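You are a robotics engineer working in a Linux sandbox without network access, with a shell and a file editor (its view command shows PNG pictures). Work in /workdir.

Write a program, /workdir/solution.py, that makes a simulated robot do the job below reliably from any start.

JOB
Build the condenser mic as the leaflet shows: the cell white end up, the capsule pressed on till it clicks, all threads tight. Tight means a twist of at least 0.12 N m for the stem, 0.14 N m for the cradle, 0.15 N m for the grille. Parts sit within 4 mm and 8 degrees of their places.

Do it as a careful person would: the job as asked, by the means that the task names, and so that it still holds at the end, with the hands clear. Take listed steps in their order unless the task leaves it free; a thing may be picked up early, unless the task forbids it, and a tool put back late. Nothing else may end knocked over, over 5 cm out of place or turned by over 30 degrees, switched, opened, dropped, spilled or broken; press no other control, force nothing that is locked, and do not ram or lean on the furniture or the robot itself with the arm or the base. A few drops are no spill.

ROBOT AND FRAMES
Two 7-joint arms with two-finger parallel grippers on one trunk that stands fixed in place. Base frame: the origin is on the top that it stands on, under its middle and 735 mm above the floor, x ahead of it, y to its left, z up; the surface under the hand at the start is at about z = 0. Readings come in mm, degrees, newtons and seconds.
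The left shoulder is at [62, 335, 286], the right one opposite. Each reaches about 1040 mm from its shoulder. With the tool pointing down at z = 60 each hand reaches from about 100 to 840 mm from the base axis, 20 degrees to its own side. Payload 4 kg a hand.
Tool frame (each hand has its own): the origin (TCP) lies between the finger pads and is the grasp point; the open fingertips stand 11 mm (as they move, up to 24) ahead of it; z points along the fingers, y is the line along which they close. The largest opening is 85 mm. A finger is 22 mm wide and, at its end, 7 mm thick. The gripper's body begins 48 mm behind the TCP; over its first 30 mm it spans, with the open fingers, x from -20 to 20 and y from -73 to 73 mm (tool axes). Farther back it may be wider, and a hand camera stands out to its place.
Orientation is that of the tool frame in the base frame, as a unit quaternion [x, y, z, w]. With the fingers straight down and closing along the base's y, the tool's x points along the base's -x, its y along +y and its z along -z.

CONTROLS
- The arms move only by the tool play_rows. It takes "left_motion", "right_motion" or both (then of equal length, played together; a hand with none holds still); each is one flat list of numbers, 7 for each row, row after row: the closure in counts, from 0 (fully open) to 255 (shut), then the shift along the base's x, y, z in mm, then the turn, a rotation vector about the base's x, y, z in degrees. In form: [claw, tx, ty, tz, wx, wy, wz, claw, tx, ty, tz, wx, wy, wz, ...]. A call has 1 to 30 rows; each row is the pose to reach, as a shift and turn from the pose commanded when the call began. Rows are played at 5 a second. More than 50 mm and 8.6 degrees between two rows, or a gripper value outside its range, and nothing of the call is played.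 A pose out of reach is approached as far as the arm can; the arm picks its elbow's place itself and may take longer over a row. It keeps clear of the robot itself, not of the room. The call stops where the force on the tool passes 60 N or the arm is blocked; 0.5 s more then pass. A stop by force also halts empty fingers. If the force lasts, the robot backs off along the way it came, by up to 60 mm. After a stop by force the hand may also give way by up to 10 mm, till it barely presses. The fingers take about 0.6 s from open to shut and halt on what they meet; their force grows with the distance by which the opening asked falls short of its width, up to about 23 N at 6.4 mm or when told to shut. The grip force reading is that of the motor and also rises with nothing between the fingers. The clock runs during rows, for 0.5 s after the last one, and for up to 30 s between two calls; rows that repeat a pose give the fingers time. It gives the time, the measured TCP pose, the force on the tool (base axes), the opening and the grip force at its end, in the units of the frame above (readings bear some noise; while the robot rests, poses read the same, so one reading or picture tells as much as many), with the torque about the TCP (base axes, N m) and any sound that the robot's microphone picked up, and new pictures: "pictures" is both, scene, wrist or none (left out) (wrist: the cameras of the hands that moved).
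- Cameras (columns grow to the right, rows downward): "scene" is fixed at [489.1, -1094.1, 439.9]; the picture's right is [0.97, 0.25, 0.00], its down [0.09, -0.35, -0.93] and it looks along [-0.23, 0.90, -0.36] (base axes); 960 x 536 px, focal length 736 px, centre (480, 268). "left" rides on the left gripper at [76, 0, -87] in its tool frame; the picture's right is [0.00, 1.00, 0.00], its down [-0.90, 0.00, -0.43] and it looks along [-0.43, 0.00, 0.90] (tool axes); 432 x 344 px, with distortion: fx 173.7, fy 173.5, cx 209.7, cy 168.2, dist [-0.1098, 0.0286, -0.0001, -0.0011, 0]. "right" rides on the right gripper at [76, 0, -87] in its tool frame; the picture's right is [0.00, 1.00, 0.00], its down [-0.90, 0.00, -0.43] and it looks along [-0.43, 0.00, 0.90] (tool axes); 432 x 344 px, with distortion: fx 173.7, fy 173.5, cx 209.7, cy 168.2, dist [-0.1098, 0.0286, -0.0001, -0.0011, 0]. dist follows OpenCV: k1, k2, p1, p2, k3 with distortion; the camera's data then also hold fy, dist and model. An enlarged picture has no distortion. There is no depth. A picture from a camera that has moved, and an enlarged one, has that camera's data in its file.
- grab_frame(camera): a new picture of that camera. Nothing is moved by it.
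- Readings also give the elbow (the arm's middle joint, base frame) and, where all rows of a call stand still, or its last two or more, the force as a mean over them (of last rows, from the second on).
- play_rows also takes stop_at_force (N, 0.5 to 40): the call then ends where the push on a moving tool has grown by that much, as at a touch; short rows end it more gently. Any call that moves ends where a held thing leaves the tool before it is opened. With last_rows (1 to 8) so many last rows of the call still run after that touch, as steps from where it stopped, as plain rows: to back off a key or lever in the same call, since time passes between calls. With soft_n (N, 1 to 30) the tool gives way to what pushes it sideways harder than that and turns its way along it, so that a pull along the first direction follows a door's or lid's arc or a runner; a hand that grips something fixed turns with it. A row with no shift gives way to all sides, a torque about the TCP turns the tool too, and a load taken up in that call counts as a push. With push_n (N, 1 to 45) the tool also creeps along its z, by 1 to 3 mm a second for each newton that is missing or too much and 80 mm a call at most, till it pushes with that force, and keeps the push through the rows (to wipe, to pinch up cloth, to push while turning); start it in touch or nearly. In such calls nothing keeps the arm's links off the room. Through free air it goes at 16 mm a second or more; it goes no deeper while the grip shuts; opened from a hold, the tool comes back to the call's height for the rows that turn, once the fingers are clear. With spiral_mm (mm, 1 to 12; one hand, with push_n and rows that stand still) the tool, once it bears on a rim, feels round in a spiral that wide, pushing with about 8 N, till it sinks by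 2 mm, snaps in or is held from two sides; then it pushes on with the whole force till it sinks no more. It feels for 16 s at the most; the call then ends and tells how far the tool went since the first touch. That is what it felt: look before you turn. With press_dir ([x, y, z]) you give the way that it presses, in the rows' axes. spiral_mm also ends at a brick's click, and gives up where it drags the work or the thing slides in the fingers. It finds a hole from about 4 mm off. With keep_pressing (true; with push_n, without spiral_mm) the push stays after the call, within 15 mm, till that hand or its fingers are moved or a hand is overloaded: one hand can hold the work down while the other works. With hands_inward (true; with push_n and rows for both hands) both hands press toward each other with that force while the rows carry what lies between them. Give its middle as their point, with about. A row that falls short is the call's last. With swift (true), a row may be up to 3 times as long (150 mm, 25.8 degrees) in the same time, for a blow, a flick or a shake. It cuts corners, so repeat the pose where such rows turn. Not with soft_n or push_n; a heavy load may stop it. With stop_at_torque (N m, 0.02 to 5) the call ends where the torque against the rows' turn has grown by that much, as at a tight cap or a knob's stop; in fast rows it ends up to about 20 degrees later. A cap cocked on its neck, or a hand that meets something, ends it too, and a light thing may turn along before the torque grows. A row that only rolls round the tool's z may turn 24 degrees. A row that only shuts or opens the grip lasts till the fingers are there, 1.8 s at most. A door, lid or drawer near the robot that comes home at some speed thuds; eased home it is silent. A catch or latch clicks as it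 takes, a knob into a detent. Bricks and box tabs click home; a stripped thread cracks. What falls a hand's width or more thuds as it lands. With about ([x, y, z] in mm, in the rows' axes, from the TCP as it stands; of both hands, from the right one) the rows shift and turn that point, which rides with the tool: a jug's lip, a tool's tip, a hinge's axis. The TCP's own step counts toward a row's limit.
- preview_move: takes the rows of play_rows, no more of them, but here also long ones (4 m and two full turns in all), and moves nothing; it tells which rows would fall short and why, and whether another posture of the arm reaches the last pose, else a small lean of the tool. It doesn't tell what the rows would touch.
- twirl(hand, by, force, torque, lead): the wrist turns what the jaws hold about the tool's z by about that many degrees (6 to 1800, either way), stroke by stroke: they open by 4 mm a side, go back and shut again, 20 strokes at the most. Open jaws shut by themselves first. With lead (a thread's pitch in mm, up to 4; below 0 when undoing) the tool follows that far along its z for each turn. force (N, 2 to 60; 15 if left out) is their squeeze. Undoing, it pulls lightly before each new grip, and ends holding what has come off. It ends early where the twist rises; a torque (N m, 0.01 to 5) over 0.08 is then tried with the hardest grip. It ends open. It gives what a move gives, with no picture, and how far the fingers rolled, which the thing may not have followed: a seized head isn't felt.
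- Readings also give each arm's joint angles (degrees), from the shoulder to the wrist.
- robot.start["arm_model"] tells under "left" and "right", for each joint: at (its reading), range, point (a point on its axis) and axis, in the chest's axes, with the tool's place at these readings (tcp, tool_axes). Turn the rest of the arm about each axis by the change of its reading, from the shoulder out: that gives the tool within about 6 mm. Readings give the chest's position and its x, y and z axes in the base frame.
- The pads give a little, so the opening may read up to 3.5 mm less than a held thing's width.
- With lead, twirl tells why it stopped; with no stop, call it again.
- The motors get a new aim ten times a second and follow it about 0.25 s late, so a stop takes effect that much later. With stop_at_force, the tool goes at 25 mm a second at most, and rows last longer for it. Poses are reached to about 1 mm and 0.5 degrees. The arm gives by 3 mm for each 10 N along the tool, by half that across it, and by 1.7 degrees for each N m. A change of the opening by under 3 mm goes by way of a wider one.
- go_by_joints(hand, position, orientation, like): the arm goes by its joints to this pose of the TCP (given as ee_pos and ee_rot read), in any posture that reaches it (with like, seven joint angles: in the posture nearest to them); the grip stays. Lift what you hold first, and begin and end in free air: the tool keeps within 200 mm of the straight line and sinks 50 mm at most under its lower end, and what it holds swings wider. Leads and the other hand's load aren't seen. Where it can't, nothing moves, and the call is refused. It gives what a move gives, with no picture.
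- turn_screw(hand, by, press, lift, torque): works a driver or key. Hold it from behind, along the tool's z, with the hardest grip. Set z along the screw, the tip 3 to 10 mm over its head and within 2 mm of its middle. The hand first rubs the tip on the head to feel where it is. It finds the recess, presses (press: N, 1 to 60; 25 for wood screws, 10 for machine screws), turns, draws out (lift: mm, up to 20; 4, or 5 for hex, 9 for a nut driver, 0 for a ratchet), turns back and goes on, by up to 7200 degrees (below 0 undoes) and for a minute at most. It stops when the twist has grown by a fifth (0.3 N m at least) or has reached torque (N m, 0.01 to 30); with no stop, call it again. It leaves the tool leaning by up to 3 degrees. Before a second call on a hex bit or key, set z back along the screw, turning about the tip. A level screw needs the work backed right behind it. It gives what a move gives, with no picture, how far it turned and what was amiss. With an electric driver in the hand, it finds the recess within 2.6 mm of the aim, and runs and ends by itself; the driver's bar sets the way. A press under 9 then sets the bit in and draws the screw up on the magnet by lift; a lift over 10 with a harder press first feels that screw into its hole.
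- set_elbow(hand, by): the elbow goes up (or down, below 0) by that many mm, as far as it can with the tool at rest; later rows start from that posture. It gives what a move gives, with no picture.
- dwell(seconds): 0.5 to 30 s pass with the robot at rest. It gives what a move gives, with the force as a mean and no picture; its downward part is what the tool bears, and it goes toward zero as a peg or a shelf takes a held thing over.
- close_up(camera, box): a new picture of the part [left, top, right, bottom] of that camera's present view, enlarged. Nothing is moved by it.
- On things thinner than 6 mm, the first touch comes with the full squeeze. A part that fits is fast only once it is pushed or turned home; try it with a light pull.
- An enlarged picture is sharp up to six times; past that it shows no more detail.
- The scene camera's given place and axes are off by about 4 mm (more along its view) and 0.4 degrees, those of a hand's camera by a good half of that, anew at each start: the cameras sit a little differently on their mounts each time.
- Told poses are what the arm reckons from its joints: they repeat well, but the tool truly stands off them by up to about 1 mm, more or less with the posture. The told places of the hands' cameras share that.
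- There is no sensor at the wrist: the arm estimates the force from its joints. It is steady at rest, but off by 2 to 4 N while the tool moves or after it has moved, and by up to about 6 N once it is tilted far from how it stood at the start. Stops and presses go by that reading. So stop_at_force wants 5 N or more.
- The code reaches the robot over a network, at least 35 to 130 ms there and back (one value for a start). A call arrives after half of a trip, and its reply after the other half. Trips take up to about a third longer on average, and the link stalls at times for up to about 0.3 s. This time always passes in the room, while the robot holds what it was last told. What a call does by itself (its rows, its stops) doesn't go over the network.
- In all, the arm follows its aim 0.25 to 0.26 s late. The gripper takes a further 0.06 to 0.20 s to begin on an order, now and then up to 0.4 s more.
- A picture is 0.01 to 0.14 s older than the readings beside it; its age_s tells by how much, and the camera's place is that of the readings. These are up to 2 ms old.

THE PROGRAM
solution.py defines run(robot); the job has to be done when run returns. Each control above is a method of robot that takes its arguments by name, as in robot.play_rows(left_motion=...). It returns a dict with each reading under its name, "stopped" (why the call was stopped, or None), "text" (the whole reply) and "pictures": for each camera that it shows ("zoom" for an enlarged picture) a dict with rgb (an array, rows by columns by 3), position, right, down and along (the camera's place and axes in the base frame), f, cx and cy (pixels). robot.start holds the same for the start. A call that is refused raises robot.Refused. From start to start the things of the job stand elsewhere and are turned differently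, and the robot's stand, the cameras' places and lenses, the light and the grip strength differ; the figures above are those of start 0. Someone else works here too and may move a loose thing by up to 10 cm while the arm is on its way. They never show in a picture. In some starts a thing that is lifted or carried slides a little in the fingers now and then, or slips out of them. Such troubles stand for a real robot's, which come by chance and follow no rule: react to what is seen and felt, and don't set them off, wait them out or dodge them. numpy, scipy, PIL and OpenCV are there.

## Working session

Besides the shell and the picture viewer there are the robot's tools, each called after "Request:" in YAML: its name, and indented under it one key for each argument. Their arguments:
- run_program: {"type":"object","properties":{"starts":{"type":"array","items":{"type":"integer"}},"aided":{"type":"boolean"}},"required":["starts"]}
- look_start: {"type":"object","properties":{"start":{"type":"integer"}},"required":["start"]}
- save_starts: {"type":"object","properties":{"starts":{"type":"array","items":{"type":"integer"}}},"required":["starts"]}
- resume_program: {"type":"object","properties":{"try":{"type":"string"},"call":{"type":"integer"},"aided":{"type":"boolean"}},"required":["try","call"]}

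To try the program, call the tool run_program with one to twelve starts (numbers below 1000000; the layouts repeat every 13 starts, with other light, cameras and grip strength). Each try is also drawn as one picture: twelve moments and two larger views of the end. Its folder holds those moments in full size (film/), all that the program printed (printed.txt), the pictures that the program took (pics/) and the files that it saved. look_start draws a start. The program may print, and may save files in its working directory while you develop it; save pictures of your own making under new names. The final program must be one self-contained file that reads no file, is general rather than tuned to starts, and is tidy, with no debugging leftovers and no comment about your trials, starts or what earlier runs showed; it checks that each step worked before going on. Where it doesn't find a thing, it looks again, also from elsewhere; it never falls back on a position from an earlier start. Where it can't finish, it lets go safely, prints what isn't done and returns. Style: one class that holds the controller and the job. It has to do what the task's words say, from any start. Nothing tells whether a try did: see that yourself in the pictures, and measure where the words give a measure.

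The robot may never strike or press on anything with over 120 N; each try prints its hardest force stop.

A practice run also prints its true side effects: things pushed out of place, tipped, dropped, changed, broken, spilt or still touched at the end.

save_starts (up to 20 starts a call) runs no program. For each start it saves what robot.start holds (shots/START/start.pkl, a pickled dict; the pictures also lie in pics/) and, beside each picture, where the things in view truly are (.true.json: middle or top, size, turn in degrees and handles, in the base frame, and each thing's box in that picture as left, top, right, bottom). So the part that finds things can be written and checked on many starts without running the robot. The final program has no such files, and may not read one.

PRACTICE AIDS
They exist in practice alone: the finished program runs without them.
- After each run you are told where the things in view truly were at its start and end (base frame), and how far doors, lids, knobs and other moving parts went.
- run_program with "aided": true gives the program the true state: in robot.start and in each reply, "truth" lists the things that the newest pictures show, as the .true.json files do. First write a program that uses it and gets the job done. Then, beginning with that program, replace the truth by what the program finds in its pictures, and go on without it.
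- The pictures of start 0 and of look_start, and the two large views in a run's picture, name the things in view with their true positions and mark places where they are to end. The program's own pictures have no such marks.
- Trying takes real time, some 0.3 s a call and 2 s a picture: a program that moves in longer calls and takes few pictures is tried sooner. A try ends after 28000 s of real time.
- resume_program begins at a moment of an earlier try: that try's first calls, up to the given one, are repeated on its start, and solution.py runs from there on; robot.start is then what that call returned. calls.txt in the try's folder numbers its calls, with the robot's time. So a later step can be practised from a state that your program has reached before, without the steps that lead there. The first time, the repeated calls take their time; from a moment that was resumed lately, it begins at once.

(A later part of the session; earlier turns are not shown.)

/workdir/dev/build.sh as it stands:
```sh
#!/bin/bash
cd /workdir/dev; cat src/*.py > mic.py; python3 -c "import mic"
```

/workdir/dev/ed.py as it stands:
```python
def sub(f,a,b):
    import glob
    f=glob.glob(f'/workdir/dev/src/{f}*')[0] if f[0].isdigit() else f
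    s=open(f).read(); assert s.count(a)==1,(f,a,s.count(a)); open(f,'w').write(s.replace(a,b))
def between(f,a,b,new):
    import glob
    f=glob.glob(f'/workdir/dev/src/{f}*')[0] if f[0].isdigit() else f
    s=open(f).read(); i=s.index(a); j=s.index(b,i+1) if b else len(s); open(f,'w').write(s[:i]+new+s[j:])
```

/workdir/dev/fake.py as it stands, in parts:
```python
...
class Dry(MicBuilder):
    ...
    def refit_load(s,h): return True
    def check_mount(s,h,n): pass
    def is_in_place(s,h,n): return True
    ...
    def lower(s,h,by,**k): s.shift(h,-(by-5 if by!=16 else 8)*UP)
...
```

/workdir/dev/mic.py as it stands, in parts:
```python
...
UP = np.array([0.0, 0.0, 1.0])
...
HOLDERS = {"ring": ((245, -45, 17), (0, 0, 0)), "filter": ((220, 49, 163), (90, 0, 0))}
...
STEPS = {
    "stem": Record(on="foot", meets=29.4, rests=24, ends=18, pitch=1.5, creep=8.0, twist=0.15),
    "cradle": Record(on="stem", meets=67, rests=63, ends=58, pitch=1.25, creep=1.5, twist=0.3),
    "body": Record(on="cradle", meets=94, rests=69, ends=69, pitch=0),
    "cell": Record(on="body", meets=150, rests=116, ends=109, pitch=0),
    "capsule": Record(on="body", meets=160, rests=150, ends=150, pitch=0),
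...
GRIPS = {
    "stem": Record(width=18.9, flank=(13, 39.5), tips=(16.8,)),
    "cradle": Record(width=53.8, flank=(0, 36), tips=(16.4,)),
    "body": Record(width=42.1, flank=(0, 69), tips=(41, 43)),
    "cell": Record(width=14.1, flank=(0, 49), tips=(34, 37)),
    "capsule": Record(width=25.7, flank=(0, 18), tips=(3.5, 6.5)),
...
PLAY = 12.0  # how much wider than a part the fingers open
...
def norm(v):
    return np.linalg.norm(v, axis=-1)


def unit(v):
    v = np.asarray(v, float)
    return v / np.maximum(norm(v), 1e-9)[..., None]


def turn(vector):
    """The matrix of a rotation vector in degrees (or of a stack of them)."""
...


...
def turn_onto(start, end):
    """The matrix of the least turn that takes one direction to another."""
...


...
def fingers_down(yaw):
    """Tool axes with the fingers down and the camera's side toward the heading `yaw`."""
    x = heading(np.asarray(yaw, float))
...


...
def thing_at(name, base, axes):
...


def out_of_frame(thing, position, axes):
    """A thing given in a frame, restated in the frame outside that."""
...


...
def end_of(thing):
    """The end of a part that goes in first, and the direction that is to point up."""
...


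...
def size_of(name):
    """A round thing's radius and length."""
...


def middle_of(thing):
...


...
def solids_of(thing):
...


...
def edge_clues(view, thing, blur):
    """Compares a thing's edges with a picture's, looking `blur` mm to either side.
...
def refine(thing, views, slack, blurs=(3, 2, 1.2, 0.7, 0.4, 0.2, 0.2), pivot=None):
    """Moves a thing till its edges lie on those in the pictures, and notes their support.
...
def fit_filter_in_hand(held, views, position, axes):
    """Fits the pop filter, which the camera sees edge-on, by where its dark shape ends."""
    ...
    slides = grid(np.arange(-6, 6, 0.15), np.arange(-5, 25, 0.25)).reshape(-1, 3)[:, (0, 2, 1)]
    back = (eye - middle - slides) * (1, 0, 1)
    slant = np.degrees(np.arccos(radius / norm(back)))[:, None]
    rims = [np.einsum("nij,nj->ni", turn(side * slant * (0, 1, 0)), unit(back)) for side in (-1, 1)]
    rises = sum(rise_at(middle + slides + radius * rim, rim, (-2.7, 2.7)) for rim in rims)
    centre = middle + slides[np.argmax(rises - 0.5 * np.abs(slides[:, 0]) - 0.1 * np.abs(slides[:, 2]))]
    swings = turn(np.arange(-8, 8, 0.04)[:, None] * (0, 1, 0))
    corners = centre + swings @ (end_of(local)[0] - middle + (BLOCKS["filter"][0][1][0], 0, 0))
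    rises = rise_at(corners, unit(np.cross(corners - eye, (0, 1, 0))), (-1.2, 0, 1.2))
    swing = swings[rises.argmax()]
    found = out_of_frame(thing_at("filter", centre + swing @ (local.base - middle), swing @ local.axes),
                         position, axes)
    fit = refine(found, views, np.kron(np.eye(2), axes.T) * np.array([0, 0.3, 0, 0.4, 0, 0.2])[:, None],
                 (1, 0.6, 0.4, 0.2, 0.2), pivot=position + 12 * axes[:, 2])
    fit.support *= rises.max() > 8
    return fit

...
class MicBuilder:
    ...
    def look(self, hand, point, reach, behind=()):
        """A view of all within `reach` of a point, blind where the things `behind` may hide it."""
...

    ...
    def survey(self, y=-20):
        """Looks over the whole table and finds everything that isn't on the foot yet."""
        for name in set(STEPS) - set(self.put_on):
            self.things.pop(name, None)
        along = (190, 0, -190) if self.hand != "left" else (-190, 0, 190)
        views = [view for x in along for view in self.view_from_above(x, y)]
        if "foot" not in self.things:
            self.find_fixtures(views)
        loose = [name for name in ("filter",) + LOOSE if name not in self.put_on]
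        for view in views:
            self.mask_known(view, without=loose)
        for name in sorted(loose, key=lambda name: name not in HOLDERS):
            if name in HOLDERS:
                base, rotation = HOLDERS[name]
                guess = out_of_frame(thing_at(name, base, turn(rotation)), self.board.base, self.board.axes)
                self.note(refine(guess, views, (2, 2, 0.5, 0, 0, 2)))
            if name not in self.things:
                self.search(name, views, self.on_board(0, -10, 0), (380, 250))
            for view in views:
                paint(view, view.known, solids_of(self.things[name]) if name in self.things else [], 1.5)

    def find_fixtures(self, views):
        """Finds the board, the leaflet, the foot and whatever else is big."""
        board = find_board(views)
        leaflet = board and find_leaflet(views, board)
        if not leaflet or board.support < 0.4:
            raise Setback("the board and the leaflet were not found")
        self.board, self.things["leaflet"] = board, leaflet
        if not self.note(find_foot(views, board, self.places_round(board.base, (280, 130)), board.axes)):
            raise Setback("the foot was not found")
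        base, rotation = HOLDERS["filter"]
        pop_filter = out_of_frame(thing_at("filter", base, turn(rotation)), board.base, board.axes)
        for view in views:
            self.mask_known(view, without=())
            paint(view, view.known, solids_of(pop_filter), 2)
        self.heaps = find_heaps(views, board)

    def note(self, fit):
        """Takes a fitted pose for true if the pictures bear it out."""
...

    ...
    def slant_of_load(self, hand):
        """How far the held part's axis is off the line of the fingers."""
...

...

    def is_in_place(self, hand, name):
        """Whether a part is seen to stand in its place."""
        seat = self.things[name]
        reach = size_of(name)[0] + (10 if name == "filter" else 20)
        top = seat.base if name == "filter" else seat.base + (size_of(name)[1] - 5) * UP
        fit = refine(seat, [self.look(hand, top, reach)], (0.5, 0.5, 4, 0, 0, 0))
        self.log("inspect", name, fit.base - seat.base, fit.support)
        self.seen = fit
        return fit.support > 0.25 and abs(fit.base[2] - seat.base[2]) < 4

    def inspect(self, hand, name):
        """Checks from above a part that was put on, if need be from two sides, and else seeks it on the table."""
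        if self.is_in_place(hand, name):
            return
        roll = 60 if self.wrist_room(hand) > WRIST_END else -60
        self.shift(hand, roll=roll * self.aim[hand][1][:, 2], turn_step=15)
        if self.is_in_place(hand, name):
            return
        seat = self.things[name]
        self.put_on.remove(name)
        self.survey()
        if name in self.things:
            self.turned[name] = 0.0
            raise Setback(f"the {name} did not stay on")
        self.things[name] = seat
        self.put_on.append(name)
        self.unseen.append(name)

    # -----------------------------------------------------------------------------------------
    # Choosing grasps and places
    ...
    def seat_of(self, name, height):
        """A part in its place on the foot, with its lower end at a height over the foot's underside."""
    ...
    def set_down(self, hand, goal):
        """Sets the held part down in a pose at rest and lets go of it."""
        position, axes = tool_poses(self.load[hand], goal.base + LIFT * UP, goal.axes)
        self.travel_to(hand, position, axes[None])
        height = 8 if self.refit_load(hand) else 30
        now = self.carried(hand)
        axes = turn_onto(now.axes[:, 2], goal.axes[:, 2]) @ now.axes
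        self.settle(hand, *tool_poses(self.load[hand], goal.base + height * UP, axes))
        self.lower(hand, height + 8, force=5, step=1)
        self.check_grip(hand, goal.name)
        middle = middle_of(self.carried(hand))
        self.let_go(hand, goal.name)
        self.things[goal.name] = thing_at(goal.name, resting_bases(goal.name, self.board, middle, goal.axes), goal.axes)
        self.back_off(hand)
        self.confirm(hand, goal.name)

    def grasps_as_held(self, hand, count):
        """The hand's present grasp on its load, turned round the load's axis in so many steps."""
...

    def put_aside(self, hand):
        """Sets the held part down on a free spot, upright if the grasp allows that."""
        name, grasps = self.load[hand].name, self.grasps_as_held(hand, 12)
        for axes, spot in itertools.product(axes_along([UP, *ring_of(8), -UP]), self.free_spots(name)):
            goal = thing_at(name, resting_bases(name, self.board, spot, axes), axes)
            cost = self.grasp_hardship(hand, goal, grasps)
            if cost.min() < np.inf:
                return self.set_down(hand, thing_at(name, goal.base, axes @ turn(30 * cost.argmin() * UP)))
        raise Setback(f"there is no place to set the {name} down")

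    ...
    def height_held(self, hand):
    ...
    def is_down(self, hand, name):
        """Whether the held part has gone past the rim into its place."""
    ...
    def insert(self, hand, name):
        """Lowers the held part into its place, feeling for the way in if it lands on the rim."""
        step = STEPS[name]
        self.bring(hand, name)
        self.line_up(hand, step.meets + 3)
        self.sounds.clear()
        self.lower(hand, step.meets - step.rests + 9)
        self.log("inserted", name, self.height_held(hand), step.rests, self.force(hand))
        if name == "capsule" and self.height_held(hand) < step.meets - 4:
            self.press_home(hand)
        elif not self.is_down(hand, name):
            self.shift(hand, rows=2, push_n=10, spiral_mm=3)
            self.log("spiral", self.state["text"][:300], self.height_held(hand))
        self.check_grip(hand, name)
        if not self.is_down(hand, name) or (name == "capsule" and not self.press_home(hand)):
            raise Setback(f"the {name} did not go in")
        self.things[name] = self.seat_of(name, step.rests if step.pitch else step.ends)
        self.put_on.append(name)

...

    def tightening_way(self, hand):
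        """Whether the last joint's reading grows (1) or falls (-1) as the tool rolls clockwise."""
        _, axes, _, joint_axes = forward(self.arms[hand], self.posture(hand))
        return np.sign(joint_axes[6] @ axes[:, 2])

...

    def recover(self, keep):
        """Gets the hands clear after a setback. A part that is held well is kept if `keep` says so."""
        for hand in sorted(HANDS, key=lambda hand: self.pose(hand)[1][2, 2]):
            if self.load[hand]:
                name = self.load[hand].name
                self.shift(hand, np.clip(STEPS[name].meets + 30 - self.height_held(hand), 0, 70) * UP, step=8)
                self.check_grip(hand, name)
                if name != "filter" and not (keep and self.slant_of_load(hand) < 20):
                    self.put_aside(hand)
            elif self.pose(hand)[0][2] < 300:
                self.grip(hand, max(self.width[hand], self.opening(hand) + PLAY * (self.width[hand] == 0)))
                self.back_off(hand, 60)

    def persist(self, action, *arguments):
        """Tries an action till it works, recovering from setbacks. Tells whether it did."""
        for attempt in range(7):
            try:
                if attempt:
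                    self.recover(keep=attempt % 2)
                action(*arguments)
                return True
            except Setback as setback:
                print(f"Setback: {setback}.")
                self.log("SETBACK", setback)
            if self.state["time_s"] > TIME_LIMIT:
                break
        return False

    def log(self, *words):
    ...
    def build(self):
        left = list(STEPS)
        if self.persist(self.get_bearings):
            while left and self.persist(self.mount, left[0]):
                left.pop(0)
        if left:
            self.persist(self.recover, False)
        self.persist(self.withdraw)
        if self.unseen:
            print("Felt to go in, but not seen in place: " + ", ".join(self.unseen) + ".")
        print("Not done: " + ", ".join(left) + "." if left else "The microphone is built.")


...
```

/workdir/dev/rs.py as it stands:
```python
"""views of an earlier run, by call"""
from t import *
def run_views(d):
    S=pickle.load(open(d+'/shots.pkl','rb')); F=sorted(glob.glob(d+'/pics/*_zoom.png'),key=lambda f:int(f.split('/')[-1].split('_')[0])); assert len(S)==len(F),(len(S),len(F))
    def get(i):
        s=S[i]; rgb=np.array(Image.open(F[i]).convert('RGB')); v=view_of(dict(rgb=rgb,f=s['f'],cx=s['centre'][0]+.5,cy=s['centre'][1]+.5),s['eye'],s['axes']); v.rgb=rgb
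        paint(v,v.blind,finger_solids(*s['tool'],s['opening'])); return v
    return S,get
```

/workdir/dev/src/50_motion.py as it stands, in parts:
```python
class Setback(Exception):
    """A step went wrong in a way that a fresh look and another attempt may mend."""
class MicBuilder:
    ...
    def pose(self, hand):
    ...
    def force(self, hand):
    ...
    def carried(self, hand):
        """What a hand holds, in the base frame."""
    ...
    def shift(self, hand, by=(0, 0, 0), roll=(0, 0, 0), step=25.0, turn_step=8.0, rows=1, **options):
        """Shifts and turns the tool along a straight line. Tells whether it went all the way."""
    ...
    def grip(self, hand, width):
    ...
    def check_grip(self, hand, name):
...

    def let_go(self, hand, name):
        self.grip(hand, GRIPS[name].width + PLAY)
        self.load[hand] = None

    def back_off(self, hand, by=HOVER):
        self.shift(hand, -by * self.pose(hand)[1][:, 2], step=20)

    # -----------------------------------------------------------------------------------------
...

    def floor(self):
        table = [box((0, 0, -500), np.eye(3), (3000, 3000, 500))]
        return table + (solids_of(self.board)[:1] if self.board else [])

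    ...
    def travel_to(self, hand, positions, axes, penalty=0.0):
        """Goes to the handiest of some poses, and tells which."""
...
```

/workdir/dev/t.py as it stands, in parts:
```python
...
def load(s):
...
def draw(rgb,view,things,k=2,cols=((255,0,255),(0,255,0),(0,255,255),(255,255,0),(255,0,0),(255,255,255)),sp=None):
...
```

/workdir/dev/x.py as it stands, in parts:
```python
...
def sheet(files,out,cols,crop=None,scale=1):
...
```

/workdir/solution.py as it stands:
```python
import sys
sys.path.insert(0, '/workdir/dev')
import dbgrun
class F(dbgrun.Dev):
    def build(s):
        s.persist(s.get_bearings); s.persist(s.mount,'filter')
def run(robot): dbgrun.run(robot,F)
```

View /workdir/pics/a.png

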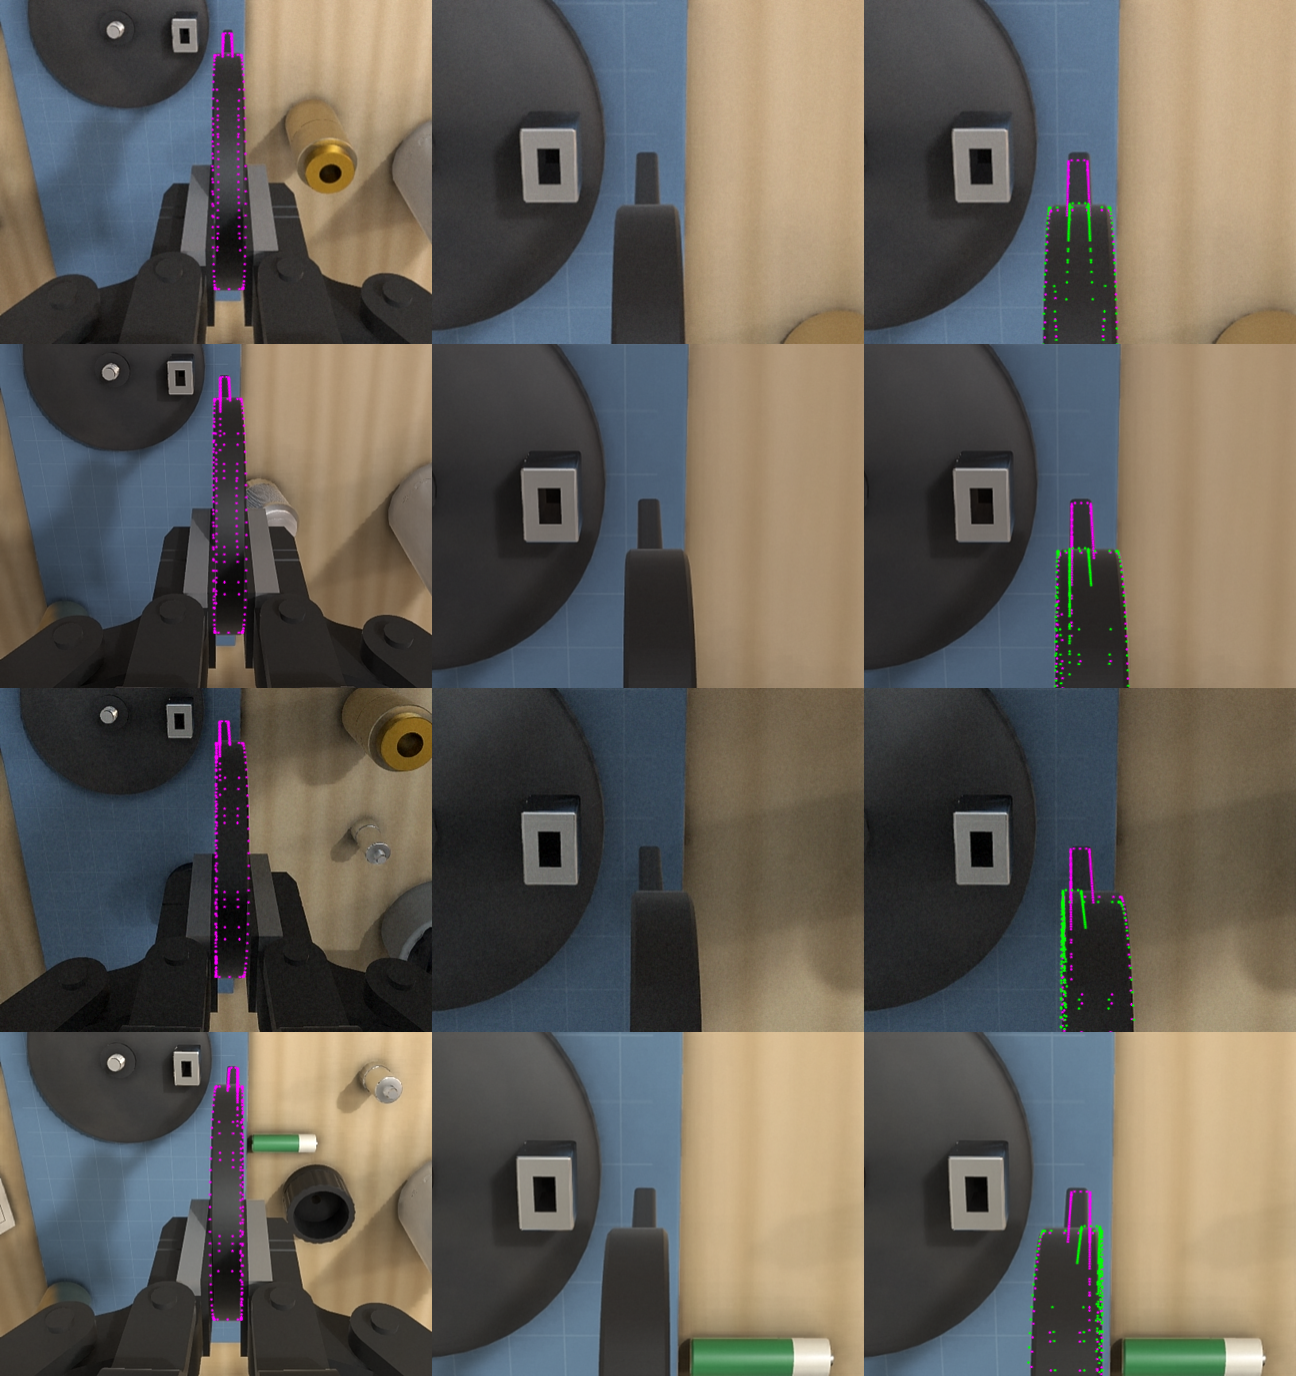

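```bash
cd /workdir/dev; export OMP_NUM_THREADS=1 OPENBLAS_NUM_THREADS=1; cat > e3.py <<'EOF'
from ed import *
sub('47','unit(np.cross(corners - eye, (0, 1, 0)))','unit(np.cross((0, 1, 0), corners - eye))')
between('60','    def is_in_place(','        seat = self.things[name]\n        self.put_on.remove','''    def is_in_place(self, hand, name):
        """Whether a part is seen to stand in its place."""
        seat = self.things[name]
        if name == "filter":
            view = self.look(hand, seat.base, 50, [self.things[part] for part in self.put_on[:-1]])
            fit = refine(seat, [view], (0.3, 0.3, 1, 3, 3, 2), (5, 3, 2, 1.2, 0.7, 0.4, 0.2), end_of(seat)[0])
        else:
            view = self.look(hand, seat.base + (size_of(name)[1] - 5) * UP, size_of(name)[0] + 20)
            fit = refine(seat, [view], (0.5, 0.5, 4, 0, 0, 0))
        self.log("inspect", name, fit.base - seat.base, fit.support)
        self.seen = fit
        return fit.support > 0.25 and norm(fit.base - seat.base) < 4.5

    def look_from(self, hand, sides):
        """Rolls the hand till its camera is on one of some sides, given as turns from the foot's x, the best first."""
        axes = self.things["foot"].axes @ fingers_down(sides)
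        self.travel_to(hand, self.aim[hand][0], axes, 20 * np.arange(len(sides)))

    def inspect(self, hand, name):
        """Checks from above a part that was put on, if need be from two sides, and else seeks it on the table."""
        if name == "filter":
            self.look_from(hand, (90, 70, 110, -90))
        if self.is_in_place(hand, name):
            return
        camera = self.pose(hand)[1][:, 0] @ self.things["foot"].axes
        self.look_from(hand, np.degrees(np.arctan2(camera[1], camera[0])) + np.array([45, -45]))
        if self.is_in_place(hand, name):
            return
''')
EOF
python3 e3.py; ./build.sh; cat > tf.py <<'EOF'
from rs import *
ims=[]
for r,st in [(21,s) for s in (2,3,4,6,1,9,8)]+[(20,s) for s in (10,9,1,0,7,8)]:
    S,get=run_views(f'/workdir/runs/0{r}_start{st}'); i=[k for k,s in enumerate(S) if s['load'] and s['load'].name=='filter'][0]; s=S[i]
    held=out_of_frame(s['load'],*s['tool']); V=[get(i),get(i+1)]; g=fit_filter_in_hand(held,V,*s['tool'])
    T=s['truth']['filter']; print(r,st,'centre d',(middle_of(g)-middle_of(held))@s['tool'][1],'tip d',(end_of(g)[0]-end_of(held)[0])@s['tool'][1],'true err',middle_of(g)-59*end_of(g)[1]-T['centre'],T['tilt'],f'{g.support:.2f}')
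    ims.append(cv2.resize(draw(V[1].rgb,V[1],[g],k=1,sp=2)[90:290,130:300],None,fx=1.5,fy=1.5))
sheet(ims,'/workdir/pics/a.png',5)
EOF
python3 tf.py
```

```text
21 2 centre d [ 0.75 -0.04 -1.25] tip d [ 2.36  0.24 -1.26] true err [-0.3  -0.58  0.25] 0 0.60
21 3 centre d [ 0.6  -0.13 -1.25] tip d [ 1.46 -0.41 -1.25] true err [ 0.94 -0.5   0.34] 0 0.60
21 4 centre d [ 0.6   0.11 -1.25] tip d [ 1.35  0.98 -1.25] true err [ 0.07  0.   -0.46] 0 0.52
21 6 centre d [-0.9  -0.03  0.5 ] tip d [0.5  0.08 0.49] true err [-0.24  1.55 -0.41] 0 0.49
21 1 centre d [ 1.05 -0.02 -2.  ] tip d [ 2.02 -0.84 -2.01] true err [-0.13 -0.79  0.51] 1 0.63
21 9 centre d [ 0.3   0.05 -1.25] tip d [ 0.62  0.58 -1.25] true err [ 0.14 -0.34  0.74] 0 0.48
21 8 centre d [ 0.6  -0.02 -1.  ] tip d [ 1.24 -0.78 -1.  ] true err [0.28 0.02 0.07] 0 0.52
20 10 centre d [ 5.25 -0.   -5.  ] tip d [ 9.02  1.91 -5.05] true err [ 5.16 -4.78  4.6 ] 1 0.36
20 9 centre d [ 1.05 -0.18  8.25] tip d [ 3.84 -1.11  8.24] true err [ 1.34 -0.2   1.33] 1 0.46
20 1 centre d [-0.6   0.03 -0.5 ] tip d [ 8.96  0.   -0.77] true err [ 0.24 -1.18 -1.04] 1 0.50
20 0 centre d [ 4.5  -0.32 -5.  ] tip d [ 9.87 -1.4  -5.11] true err [ 4.61 -3.05  4.43] 0 0.41
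20 7 centre d [ 0.75  0.07 -0.5 ] tip d [ 6.88  0.78 -0.63] true err [ 0.49 -1.43  1.26] 0 0.42
20 8 centre d [-0.15  0.04  6.5 ] tip d [5.55 0.47 6.39] true err [ 1.5  -1.21 -0.65] 0 0.58
```

View /workdir/pics/a.png

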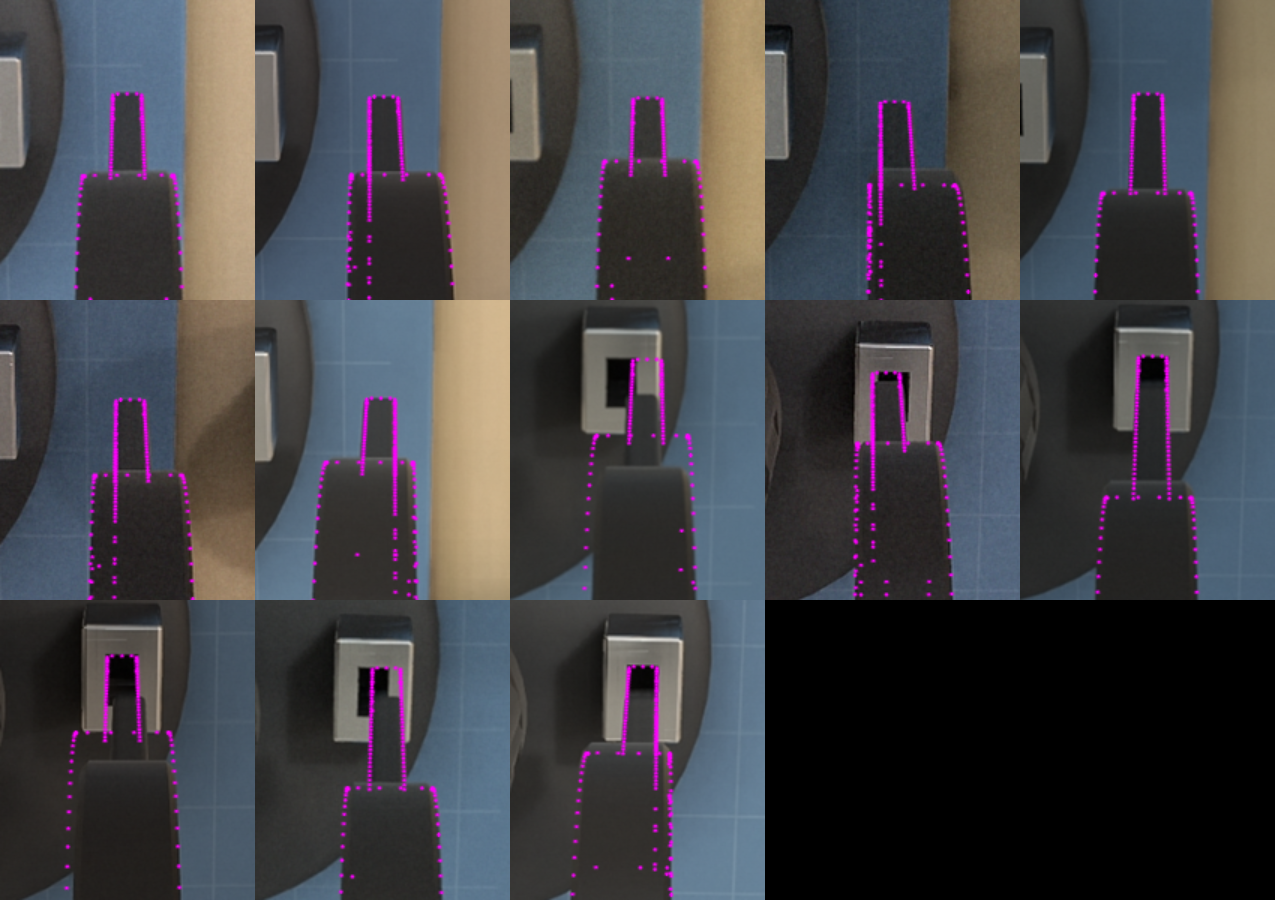

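Request:
run_program:
  starts: [2,3,4,6,7,9]
  aided: true

```text
start 2: the program ran to its end; ended at 94 s after 71 calls; force stops 0; side effects: none; picture: runs/022_start2/film.png
truly, at the start (base frame, mm): microphone body middle [173.0, -273.0, 41.0], turned -150.0 degrees; microphone cell middle [469.0, -358.0, 34.0], turned 150.0 degrees; trim ring middle [477.0, -435.0, 19.0], turned -135.0 degrees; pop filter middle [523.0, -353.0, 104.0], turned -45.0 degrees; stem middle [528.0, -297.0, 34.0], turned 63.0 degrees; cradle middle [149.0, -78.0, 27.0], turned -107.0 degrees; capsule middle [407.0, -319.0, 19.0], turned -43.0 degrees; grille middle [343.0, -406.0, 25.0], turned -135.0 degrees; microphone leaflet middle [510.0, -78.0, 133.0], turned -45.0 degrees; microphone foot middle [336.0, -230.0, 29.0], turned -45.0 degrees; microphone board middle [336.0, -230.0, 18.0], turned -45.0 degrees; teal band t-shirt middle [165.0, 196.0, 36.0], its own corners (two of the hem, then the upper outer ends) [[108.0, 140.0, 2.0], [152.0, 198.0, 2.0], [263.0, 164.0, 1.0], [67.0, 216.0, 1.0]], the middle of its top edge [232.0, 245.0, 5.0], 19% lying open
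truly, at the end (base frame, mm): microphone body middle [173.0, -273.0, 41.0], turned -150.0 degrees; microphone cell middle [469.0, -358.0, 34.0], turned 150.0 degrees; trim ring middle [477.0, -435.0, 19.0], turned -135.0 degrees; pop filter middle [300.0, -266.0, 119.0], turned -45.0 degrees; stem middle [528.0, -297.0, 34.0], turned 63.0 degrees; cradle middle [149.0, -78.0, 27.0], turned -107.0 degrees; capsule middle [407.0, -319.0, 19.0], turned -43.0 degrees; grille middle [343.0, -406.0, 25.0], turned -135.0 degrees; microphone foot middle [336.0, -230.0, 29.0], turned -45.0 degrees; microphone board middle [336.0, -230.0, 18.0], turned -45.0 degrees; microphone leaflet middle [510.0, -78.0, 133.0], turned -45.0 degrees
put on 1 t 93.7

start 3: the program ran to its end; ended at 93 s after 69 calls; force stops 0; side effects: none; picture: runs/022_start3/film.png
truly, at the start (base frame, mm): microphone body middle [216.0, -9.0, 50.0], turned -123.0 degrees; microphone cell middle [423.0, -288.0, 34.0], turned 15.0 degrees; trim ring middle [477.0, -435.0, 19.0], turned -135.0 degrees; pop filter middle [523.0, -353.0, 104.0], turned -45.0 degrees; stem middle [456.0, -177.0, 18.0], turned -137.0 degrees; cradle middle [139.0, -41.0, 27.0], turned -100.0 degrees; capsule middle [559.0, -479.0, 10.0], turned 44.0 degrees; grille middle [176.0, -226.0, 29.0], turned 178.0 degrees; microphone leaflet middle [521.0, -86.0, 133.0], turned -45.0 degrees; microphone foot middle [336.0, -230.0, 29.0], turned -45.0 degrees; microphone board middle [336.0, -230.0, 18.0], turned -45.0 degrees
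truly, at the end (base frame, mm): microphone body middle [216.0, -9.0, 50.0], turned -123.0 degrees; microphone cell middle [423.0, -288.0, 34.0], turned 15.0 degrees; trim ring middle [477.0, -435.0, 19.0], turned -135.0 degrees; pop filter middle [300.0, -266.0, 119.0], turned -45.0 degrees; stem middle [456.0, -177.0, 18.0], turned -137.0 degrees; cradle middle [139.0, -41.0, 27.0], turned -100.0 degrees; capsule middle [559.0, -479.0, 10.0], turned 44.0 degrees; grille middle [176.0, -226.0, 29.0], turned 178.0 degrees; microphone foot middle [336.0, -230.0, 29.0], turned -45.0 degrees; microphone board middle [336.0, -230.0, 18.0], turned -45.0 degrees; microphone leaflet middle [521.0, -86.0, 133.0], turned -45.0 degrees
put on 1 t 92.6

start 4: the program ran to its end; ended at 97 s after 71 calls; force stops 0; side effects: none; picture: runs/022_start4/film.png
truly, at the start (base frame, mm): microphone body middle [138.0, -47.0, 50.0], turned 2.0 degrees; microphone cell middle [161.0, -342.0, 25.0], turned 101.0 degrees; trim ring middle [442.0, -470.0, 19.0], turned -135.0 degrees; pop filter middle [488.0, -389.0, 104.0], turned -45.0 degrees; stem middle [149.0, -284.0, 25.0], turned 100.0 degrees; cradle middle [165.0, -168.0, 27.0], turned -129.0 degrees; capsule middle [569.0, -342.0, 10.0], turned 75.0 degrees; grille middle [185.0, -409.0, 25.0], turned -154.0 degrees; microphone leaflet middle [469.0, -78.0, 133.0], turned -45.0 degrees; microphone foot middle [301.0, -265.0, 29.0], turned -45.0 degrees; microphone board middle [301.0, -265.0, 18.0], turned -45.0 degrees; orange band t-shirt middle [719.0, -443.0, 36.0], its own corners (two of the hem, then the upper outer ends) [[776.0, -387.0, 2.0], [732.0, -446.0, 2.0], [620.0, -411.0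, 1.0], [817.0, -463.0, 1.0]], the middle of its top edge [652.0, -492.0, 5.0], 19% lying open
truly, at the end (base frame, mm): microphone body middle [138.0, -47.0, 50.0], turned 3.0 degrees; microphone cell middle [161.0, -342.0, 25.0], turned 101.0 degrees; trim ring middle [442.0, -470.0, 19.0], turned -135.0 degrees; pop filter middle [265.0, -301.0, 119.0], turned -45.0 degrees; stem middle [149.0, -284.0, 25.0], turned 100.0 degrees; cradle middle [165.0, -168.0, 27.0], turned -129.0 degrees; capsule middle [569.0, -342.0, 10.0], turned 75.0 degrees; grille middle [185.0, -409.0, 25.0], turned -154.0 degrees; microphone foot middle [301.0, -265.0, 29.0], turned -45.0 degrees; microphone board middle [301.0, -265.0, 18.0], turned -45.0 degrees; microphone leaflet middle [469.0, -78.0, 133.0], turned -45.0 degrees
put on 1 t 97.1

start 6: the program ran to its end; ended at 95 s after 72 calls; force stops 0; side effects: none; picture: runs/022_start6/film.png
truly, at the start (base frame, mm): microphone body middle [89.0, -195.0, 41.0], turned 155.0 degrees; microphone cell middle [351.0, -443.0, 34.0], turned 95.0 degrees; trim ring middle [230.0, -445.0, 19.0], turned -180.0 degrees; pop filter middle [320.0, -420.0, 104.0], turned -90.0 degrees; stem middle [80.0, -98.0, 25.0], turned -144.0 degrees; cradle middle [219.0, -44.0, 27.0], turned -46.0 degrees; capsule middle [173.0, -344.0, 14.0], turned 36.0 degrees; grille middle [158.0, -276.0, 25.0], turned -122.0 degrees; microphone leaflet middle [515.0, -157.0, 133.0], turned -92.0 degrees; microphone foot middle [275.0, -200.0, 29.0], turned -90.0 degrees; microphone board middle [275.0, -200.0, 18.0], turned -90.0 degrees; orange band t-shirt middle [445.0, -622.0, 36.0], its own corners (two of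 the hem, then the upper outer ends) [[524.0, -622.0, 2.0], [452.0, -633.0, 2.0], [398.0, -529.0, 1.0], [500.0, -705.0, 1.0]], the middle of its top edge [363.0, -609.0, 5.0], 19% lying open; teal band t-shirt middle [455.0, 222.0, 36.0], its own corners (two of the hem, then the upper outer ends) [[376.0, 222.0, 2.0], [448.0, 233.0, 2.0], [502.0, 129.0, 1.0], [400.0, 305.0, 1.0]], the middle of its top edge [537.0, 209.0, 5.0], 19% lying open
truly, at the end (base frame, mm): microphone body middle [89.0, -195.0, 41.0], turned 155.0 degrees; microphone cell middle [351.0, -443.0, 34.0], turned 95.0 degrees; trim ring middle [230.0, -445.0, 19.0], turned -180.0 degrees; pop filter middle [226.0, -200.0, 119.0], turned -90.0 degrees; stem middle [80.0, -98.0, 25.0], turned -144.0 degrees; cradle middle [219.0, -44.0, 27.0], turned -46.0 degrees; capsule middle [173.0, -344.0, 14.0], turned 36.0 degrees; grille middle [158.0, -276.0, 25.0], turned -122.0 degrees; microphone foot middle [275.0, -200.0, 29.0], turned -90.0 degrees; microphone board middle [275.0, -200.0, 18.0], turned -90.0 degrees; microphone leaflet middle [515.0, -157.0, 133.0], turned -92.0 degrees
put on 1 t 94.8

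start 7: the program ran to its end; ended at 95 s after 69 calls; force stops 0; side effects: none; picture: runs/022_start7/film.png
truly, at the start (base frame, mm): microphone body middle [268.0, 221.0, 50.0], turned -105.0 degrees; microphone cell middle [227.0, -78.0, 34.0], turned 117.0 degrees; trim ring middle [180.0, -195.0, 19.0], turned 180.0 degrees; pop filter middle [270.0, -170.0, 104.0], turned -90.0 degrees; stem middle [191.0, 230.0, 34.0], turned 136.0 degrees; cradle middle [90.0, 208.0, 18.0], turned 49.0 degrees; capsule middle [143.0, -55.0, 19.0], turned -13.0 degrees; grille middle [83.0, -45.0, 25.0], turned -7.0 degrees; microphone leaflet middle [475.0, 45.0, 133.0], turned -86.0 degrees; teal band t-shirt middle [405.0, 472.0, 36.0], its own corners (two of the hem, then the upper outer ends) [[326.0, 472.0, 2.0], [398.0, 483.0, 2.0], [452.0, 379.0, 1.0], [350.0, 555.0, 1.0]], the middle of its top edge [487.0, 459.0, 5.0], 19% lying open; microphone foot middle [225.0, 50.0, 29.0], turned -90.0 degrees; microphone board middle [225.0, 50.0, 18.0], turned -90.0 degrees; orange band t-shirt middle [395.0, -372.0, 36.0], its own corners (two of the hem, then the upper outer ends) [[474.0, -373.0, 2.0], [402.0, -383.0, 2.0], [348.0, -280.0, 1.0], [450.0, -455.0, 1.0]], the middle of its top edge [313.0, -359.0, 5.0], 19% lying open
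truly, at the end (base frame, mm): microphone body middle [268.0, 221.0, 50.0], turned -105.0 degrees; microphone cell middle [227.0, -78.0, 34.0], turned 117.0 degrees; trim ring middle [180.0, -195.0, 19.0], turned 180.0 degrees; pop filter middle [176.0, 50.0, 119.0], turned -90.0 degrees; stem middle [191.0, 230.0, 34.0], turned 136.0 degrees; cradle middle [90.0, 208.0, 18.0], turned 49.0 degrees; capsule middle [143.0, -55.0, 19.0], turned -13.0 degrees; grille middle [83.0, -45.0, 25.0], turned -7.0 degrees; microphone foot middle [225.0, 50.0, 29.0], turned -90.0 degrees; microphone board middle [225.0, 50.0, 18.0], turned -90.0 degrees; microphone leaflet middle [475.0, 45.0, 133.0], turned -86.0 degrees
put on 1 t 95.2

start 9: the program ran to its end; ended at 95 s after 72 calls; force stops 0; side effects: none; picture: runs/022_start9/film.png
truly, at the start (base frame, mm): microphone body middle [315.0, -105.0, 50.0], turned 55.0 degrees; microphone cell middle [465.0, -572.0, 25.0], turned 124.0 degrees; trim ring middle [477.0, -435.0, 19.0], turned -135.0 degrees; pop filter middle [523.0, -353.0, 104.0], turned -45.0 degrees; stem middle [441.0, -314.0, 34.0], turned 24.0 degrees; cradle middle [143.0, -61.0, 27.0], turned 29.0 degrees; capsule middle [240.0, -128.0, 19.0], turned 162.0 degrees; grille middle [236.0, -317.0, 25.0], turned -139.0 degrees; microphone leaflet middle [520.0, -97.0, 133.0], turned -46.0 degrees; microphone foot middle [336.0, -230.0, 29.0], turned -45.0 degrees; microphone board middle [336.0, -230.0, 18.0], turned -45.0 degrees
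truly, at the end (base frame, mm): microphone body middle [315.0, -105.0, 50.0], turned 55.0 degrees; microphone cell middle [465.0, -572.0, 25.0], turned 124.0 degrees; trim ring middle [477.0, -435.0, 19.0], turned -135.0 degrees; pop filter middle [303.0, -263.0, 119.0], turned -45.0 degrees; stem middle [441.0, -314.0, 34.0], turned 24.0 degrees; cradle middle [143.0, -61.0, 27.0], turned 29.0 degrees; capsule middle [240.0, -128.0, 19.0], turned 162.0 degrees; grille middle [236.0, -317.0, 25.0], turned -139.0 degrees; microphone foot middle [336.0, -230.0, 29.0], turned -45.0 degrees; microphone board middle [336.0, -230.0, 18.0], turned -45.0 degrees; microphone leaflet middle [520.0, -97.0, 133.0], turned -46.0 degrees
put on 1 t 95.2
```

```bash
cd /workdir; for s in 2 3 4 6 7 9; do echo == $s; grep -E "fit_filter|socket|inserted|spiral|inspect|SETB|refused|Trace|Error" runs/022_start$s/log.txt | cut -c1-170 | head -14; done
```

```text
== 2
[56 t=74 rt=141]   fit_filter_in_hand filter sup 0.61 d [-0.19 -1.83  1.01] rot 0.6 tilt 0.6 truth err [-0.84  0.04 59.32] tilt 0
[58 t=74 rt=143] socket [-0.01  0.06  0.  ] 0.6414656164491179
[67 t=86 rt=161] inserted filter 15.837244191453996 14.5 [ 0.7 -0.7  1. ]
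[71 t=94 rt=171] inspect filter [-3.01 -2.78 -0.57] 0.6524098792423086
[71 t=94 rt=171]   inspect filter sup 0.65 d [-0.11 -0.23 -0.62] rot 1.4 tilt 1.4 truth err [-2.19 -1.66 57.71] tilt 2
== 3
[56 t=74 rt=136]   fit_filter_in_hand filter sup 0.54 d [ 0.57 -1.21  2.  ] rot 0.3 tilt 0.1 truth err [ 0.21 -0.04 60.72] tilt 0
[58 t=74 rt=138] socket [-0.01 -0.16  0.  ] 0.6602349993841719
[65 t=85 rt=151] inserted filter 16.411600252569546 14.5 [-0.2  0.2  0.5]
[69 t=93 rt=159] inspect filter [-3.01 -2.57  0.38] 0.705564837013814
[69 t=93 rt=159]   inspect filter sup 0.71 d [-0.61  0.28  0.33] rot 1.4 tilt 1.4 truth err [-1.08 -1.04 58.7 ] tilt 1
== 4
[56 t=77 rt=148]   fit_filter_in_hand filter sup 0.41 d [-1.16 -2.6  -7.48] rot 0.9 tilt 0.8 truth err [ 0.93  0.9  58.97] tilt 1
[58 t=77 rt=151] socket [ 0.  -0.2  0. ] 0.6430869308455034
[67 t=89 rt=169] inserted filter 14.997840826577322 14.5 [ 1.2 -1.6  0.7]
[71 t=97 rt=177] inspect filter [-2.36 -1.71 -0.7 ] 0.6142611639189777
[71 t=97 rt=177]   inspect filter sup 0.61 d [-0.35  0.06 -0.75] rot 1.0 tilt 1.0 truth err [-1.56 -0.75 57.6 ] tilt 1
== 6
[57 t=74 rt=143]   fit_filter_in_hand filter sup 0.50 d [ 0.13 -0.48  0.  ] rot 0.4 tilt 0.2 truth err [-0.68  0.66 58.42] tilt 0
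[59 t=74 rt=145] socket [0.03 0.02 0.  ] 0.6391410803089206
[68 t=87 rt=163] inserted filter 14.763984184238748 14.5 [-1.   0.6  1. ]
[72 t=95 rt=172] inspect filter [-0.01  0.69 -0.09] 0.5921435071139532
[72 t=95 rt=172]   inspect filter sup 0.59 d [-0.29  0.63 -0.09] rot 0.1 tilt 0.1 truth err [-0.49  0.24 58.27] tilt 0
== 7
[54 t=74 rt=142]   fit_filter_in_hand filter sup 0.59 d [-0.91 -2.17  0.26] rot 0.5 tilt 0.6 truth err [ 0.01  0.89 58.76] tilt 0
[56 t=74 rt=144] socket [ 0.01 -0.05  0.  ] 0.6479852502040427
[65 t=87 rt=158] inserted filter 14.940345549753292 14.5 [2.3 0.3 0.2]
[69 t=95 rt=166] inspect filter [-0.46 -0.05  0.05] 0.6210435575179938
[69 t=95 rt=166]   inspect filter sup 0.62 d [0.12 0.1  0.04] rot 0.2 tilt 0.2 truth err [-0.54 -0.17 58.35] tilt 0
== 9
[57 t=76 rt=148]   fit_filter_in_hand filter sup 0.51 d [ 0.22 -1.17  1.01] rot 0.7 tilt 0.5 truth err [ 0.43  0.78 59.86] tilt 0
[59 t=76 rt=150] socket [-0.05 -0.07  0.  ] 0.6348925855282733
[68 t=88 rt=167] inserted filter 16.103629772998815 14.5 [-1.8  0.3  1.4]
[72 t=95 rt=175] inspect filter [2.02 2.22 0.08] 0.596736039758213
[72 t=95 rt=175]   inspect filter sup 0.60 d [-0.08  0.06  0.18] rot 1.1 tilt 1.1 truth err [ 0.5   0.64 58.51] tilt 1
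```

```bash
cd /workdir/dev; python3 -c "
from x import sheet; import glob
sheet([glob.glob(f'/workdir/runs/022_start{s}/fit/*inspect*')[0] for s in (2,4,6)],'/workdir/pics/a.png',3)"
```

```text
(no output)
```

View /workdir/pics/a.png

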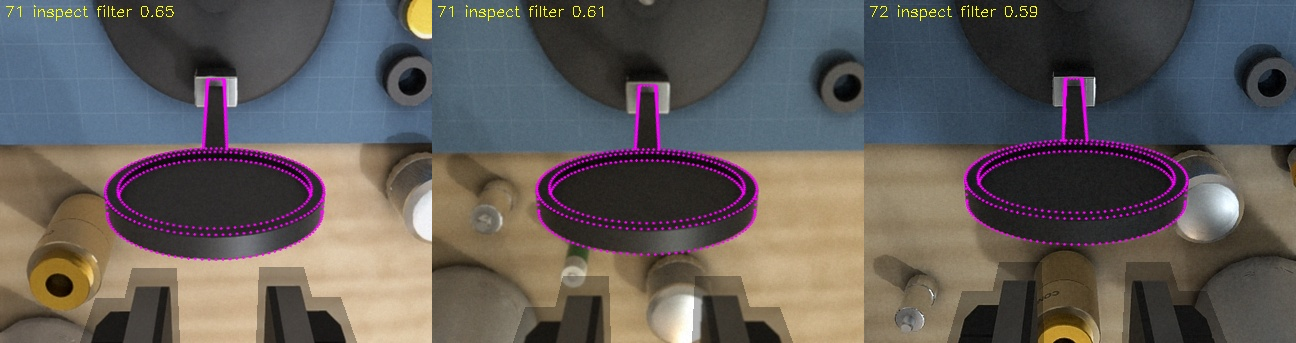

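```bash
cd /workdir/dev; export OMP_NUM_THREADS=1 OPENBLAS_NUM_THREADS=1; cat > e4.py <<'EOF'
from ed import *
sub('60','''(5, 3, 2, 1.2, 0.7, 0.4, 0.2), end_of(seat)[0])
''','''(5, 3, 2, 1.2, 0.7, 0.4, 0.2), end_of(seat)[0])
            points, _, _, sure, _ = edge_clues(view, fit, 0.4)
            shaft = sure[points[:, 2] < seat.base[2] - 40]
            self.log("shaft", len(shaft), shaft.mean(), fit.support)
            fit.support = min(fit.support, shaft.sum() / (len(shaft) + 1))
''')
sub('60','norm(fit.base - seat.base) < 4.5','norm(fit.base - seat.base) < (8 if name == "filter" else 4)')
sub('60','''                base, rotation = HOLDERS[name]
                guess = out_of_frame(thing_at(name, base, turn(rotation)), self.board.base, self.board.axes)
                self.note(refine(guess, views, (2, 2, 0.5, 0, 0, 2)))
''','''                self.note(refine(self.in_holder(name), views, (2, 2, 0.5, 0, 0, 2)))
''')
sub('60','''        base, rotation = HOLDERS["filter"]
        pop_filter = out_of_frame(thing_at("filter", base, turn(rotation)), board.base, board.axes)
''','')
sub('60','solids_of(pop_filter), 2)','solids_of(self.in_holder("filter")), 2)')
sub('50','''    def floor(self):''','''    def in_holder(self, name):
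        base, rotation = HOLDERS[name]
        return out_of_frame(thing_at(name, base, turn(rotation)), self.board.base, self.board.axes)

    def floor(self):''')
sub('50','''    def let_go(self, hand, name):
        self.grip(hand, GRIPS[name].width + PLAY)
''','''    def let_go(self, hand, name):
        """Opens the fingers. A part that could topple first comes to rest between them."""
        if name in ("cell", "filter"):
            self.grip(hand, GRIPS[name].width + 3.5)
            self.shift(hand, rows=3)
        self.grip(hand, GRIPS[name].width + PLAY)
''')
sub('70','''        height = 8 if self.refit_load(hand) else 30
        now = self.carried(hand)
        axes = turn_onto(now.axes[:, 2], goal.axes[:, 2]) @ now.axes
''','''        height = 8 if self.refit_load(hand) and goal.name != "filter" else 32
        now = self.carried(hand)
        axes = turn_onto(end_of(now)[1], end_of(goal)[1]) @ now.axes
''')
sub('70','''        """Sets the held part down on a free spot, upright if the grasp allows that."""
        name, grasps = self.load[hand].name, self.grasps_as_held(hand, 12)
''','''        """Sets the held part down on a free spot, upright if the grasp allows that, or the filter in its holder."""
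        name, grasps = self.load[hand].name, self.grasps_as_held(hand, 12)
        if name == "filter":
            return self.set_down(hand, self.in_holder(name))
''')
between('80','        if name == "capsule" and self.height_held','    def tightening_way','''        at_catch = name == "capsule" and self.height_held(hand) < step.meets - 4
        if not at_catch and not self.is_down(hand, name):
            self.shift(hand, rows=2, push_n=10, spiral_mm=3)
            self.log("spiral", self.state["stopped"], self.height_held(hand))
        if name == "capsule":
            self.press_home(hand)
        self.check_grip(hand, name)
        if not self.is_down(hand, name):
            raise Setback(f"the {name} did not go in")
        self.things[name] = self.seat_of(name, step.rests if step.pitch else step.ends)
        self.put_on.append(name)

    def press_home(self, hand):
        """Presses on till a click has been heard."""
        for _ in range(4):
            if any("snap" in sound or "click" in sound for sound in self.sounds):
                return
            self.lower(hand, 8, force=12, step=1)
            self.log("pressed", self.height_held(hand), self.force(hand))
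        raise Setback("the capsule did not click")

''')
sub('80','''    def recover(self, keep):
        """Gets the hands clear after a setback. A part that is held well is kept if `keep` says so."""
''','''    def recover(self, keep=()):
        """Gets the hands clear after a setback. Only a part named in `keep` stays in the hand."""
''')
sub('80','''                if name != "filter" and not (keep and self.slant_of_load(hand) < 20):''','''                if name not in keep or name != "filter" and self.slant_of_load(hand) > 20:''')
sub('80','self.recover(keep=attempt % 2)','self.recover(keep=STEPS if attempt % 2 else ["filter"])')
sub('80','self.persist(self.recover, False)','self.persist(self.recover)')
sub('fake.py','def check_mount(s,h,n): pass','def check_mount(s,h,n,**k): pass')
EOF
python3 e4.py; ./build.sh; timeout 280 python3 fake.py 3 > o1.txt 2>&1 & timeout 280 python3 fake.py 6 > o2.txt 2>&1; wait; cat o1.txt o2.txt; printf "import sys\nsys.path.insert(0, '/workdir/dev')\nfrom dbgrun import run\n" > ../solution.py
```

```text
== 3 rrr
  stem    right cost 188 tilt 21 slant 90 ('-> ', array([-177.,  -12.,   19.]), array([1., 0., 0.])) t=11.0
  stem    right cost 118 tilt 15 slant 75 ('-> ', array([180., -20.,   9.]), array([0., 0., 1.])) t=2.0
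  stem    right cost 51 tilt 0 slant 0  t=0.2
  cradle  right cost 22 tilt 0 slant 0  t=0.2
  body    right cost 13 tilt 0 slant 0  t=0.9
  cell    right cost 16 tilt 0 slant 0  t=0.5
  capsule right cost 14 tilt 0 slant 0  t=0.4
  ring    right cost 22 tilt 0 slant 0  t=0.3
  grille  right cost 62 tilt 23 slant 38 ('-> ', array([-160.,    5.,    9.]), array([0., 0., 1.])) t=3.6
  grille  right cost 18 tilt 0 slant 0  t=0.2
   holding right {'left': np.float64(59.999833923003216), 'right': np.float64(45.61804972792299)} [ 0.    0.98 -0.17] [0. 0. 0.] [-37.8   60.43  -0.   122.53 -52.65  78.19   2.4 ]
  filter  right cost 44 tilt 2 slant 90  t=0.1
The microphone is built.
  done 8 moves 53 23s
== 6 rrr
  stem    left  cost 37 tilt 0 slant 0  t=0.2
  cradle  left  cost 10 tilt 0 slant 0  t=0.2
  body    left  cost 16 tilt 0 slant 0  t=0.7
  cell    right cost 81 tilt 30 slant 30 ('-> ', array([-160.,    5.,    9.]), array([0., 0., 1.])) t=4.2
  cell    right cost 13 tilt 0 slant 0  t=0.8
  capsule right cost 117 tilt 41 slant 53 ('-> ', array([-160.,    5.,    9.]), array([0., 0., 1.])) t=3.6
  capsule right cost 18 tilt 0 slant 0  t=0.9
  ring    right cost 93 tilt 14 slant 14  t=3.6
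  grille  left  cost 68 tilt 8 slant 8 ('-> ', array([-220.,  -45.,    9.]), array([0., 0., 1.])) t=2.5
  grille  left  cost 10 tilt 0 slant 0  t=0.1
   holding left {'left': np.float64(59.33290548579989), 'right': np.float64(66.50815996028295)} [-0.49 -0.85 -0.17] [0. 0. 0.] [ 34.52  62.01   0.   103.11 -91.76  79.18 -15.13]
  filter  right cost 26 tilt 0 slant 90  t=0.0
The microphone is built.
  done 8 moves 67 21s
```

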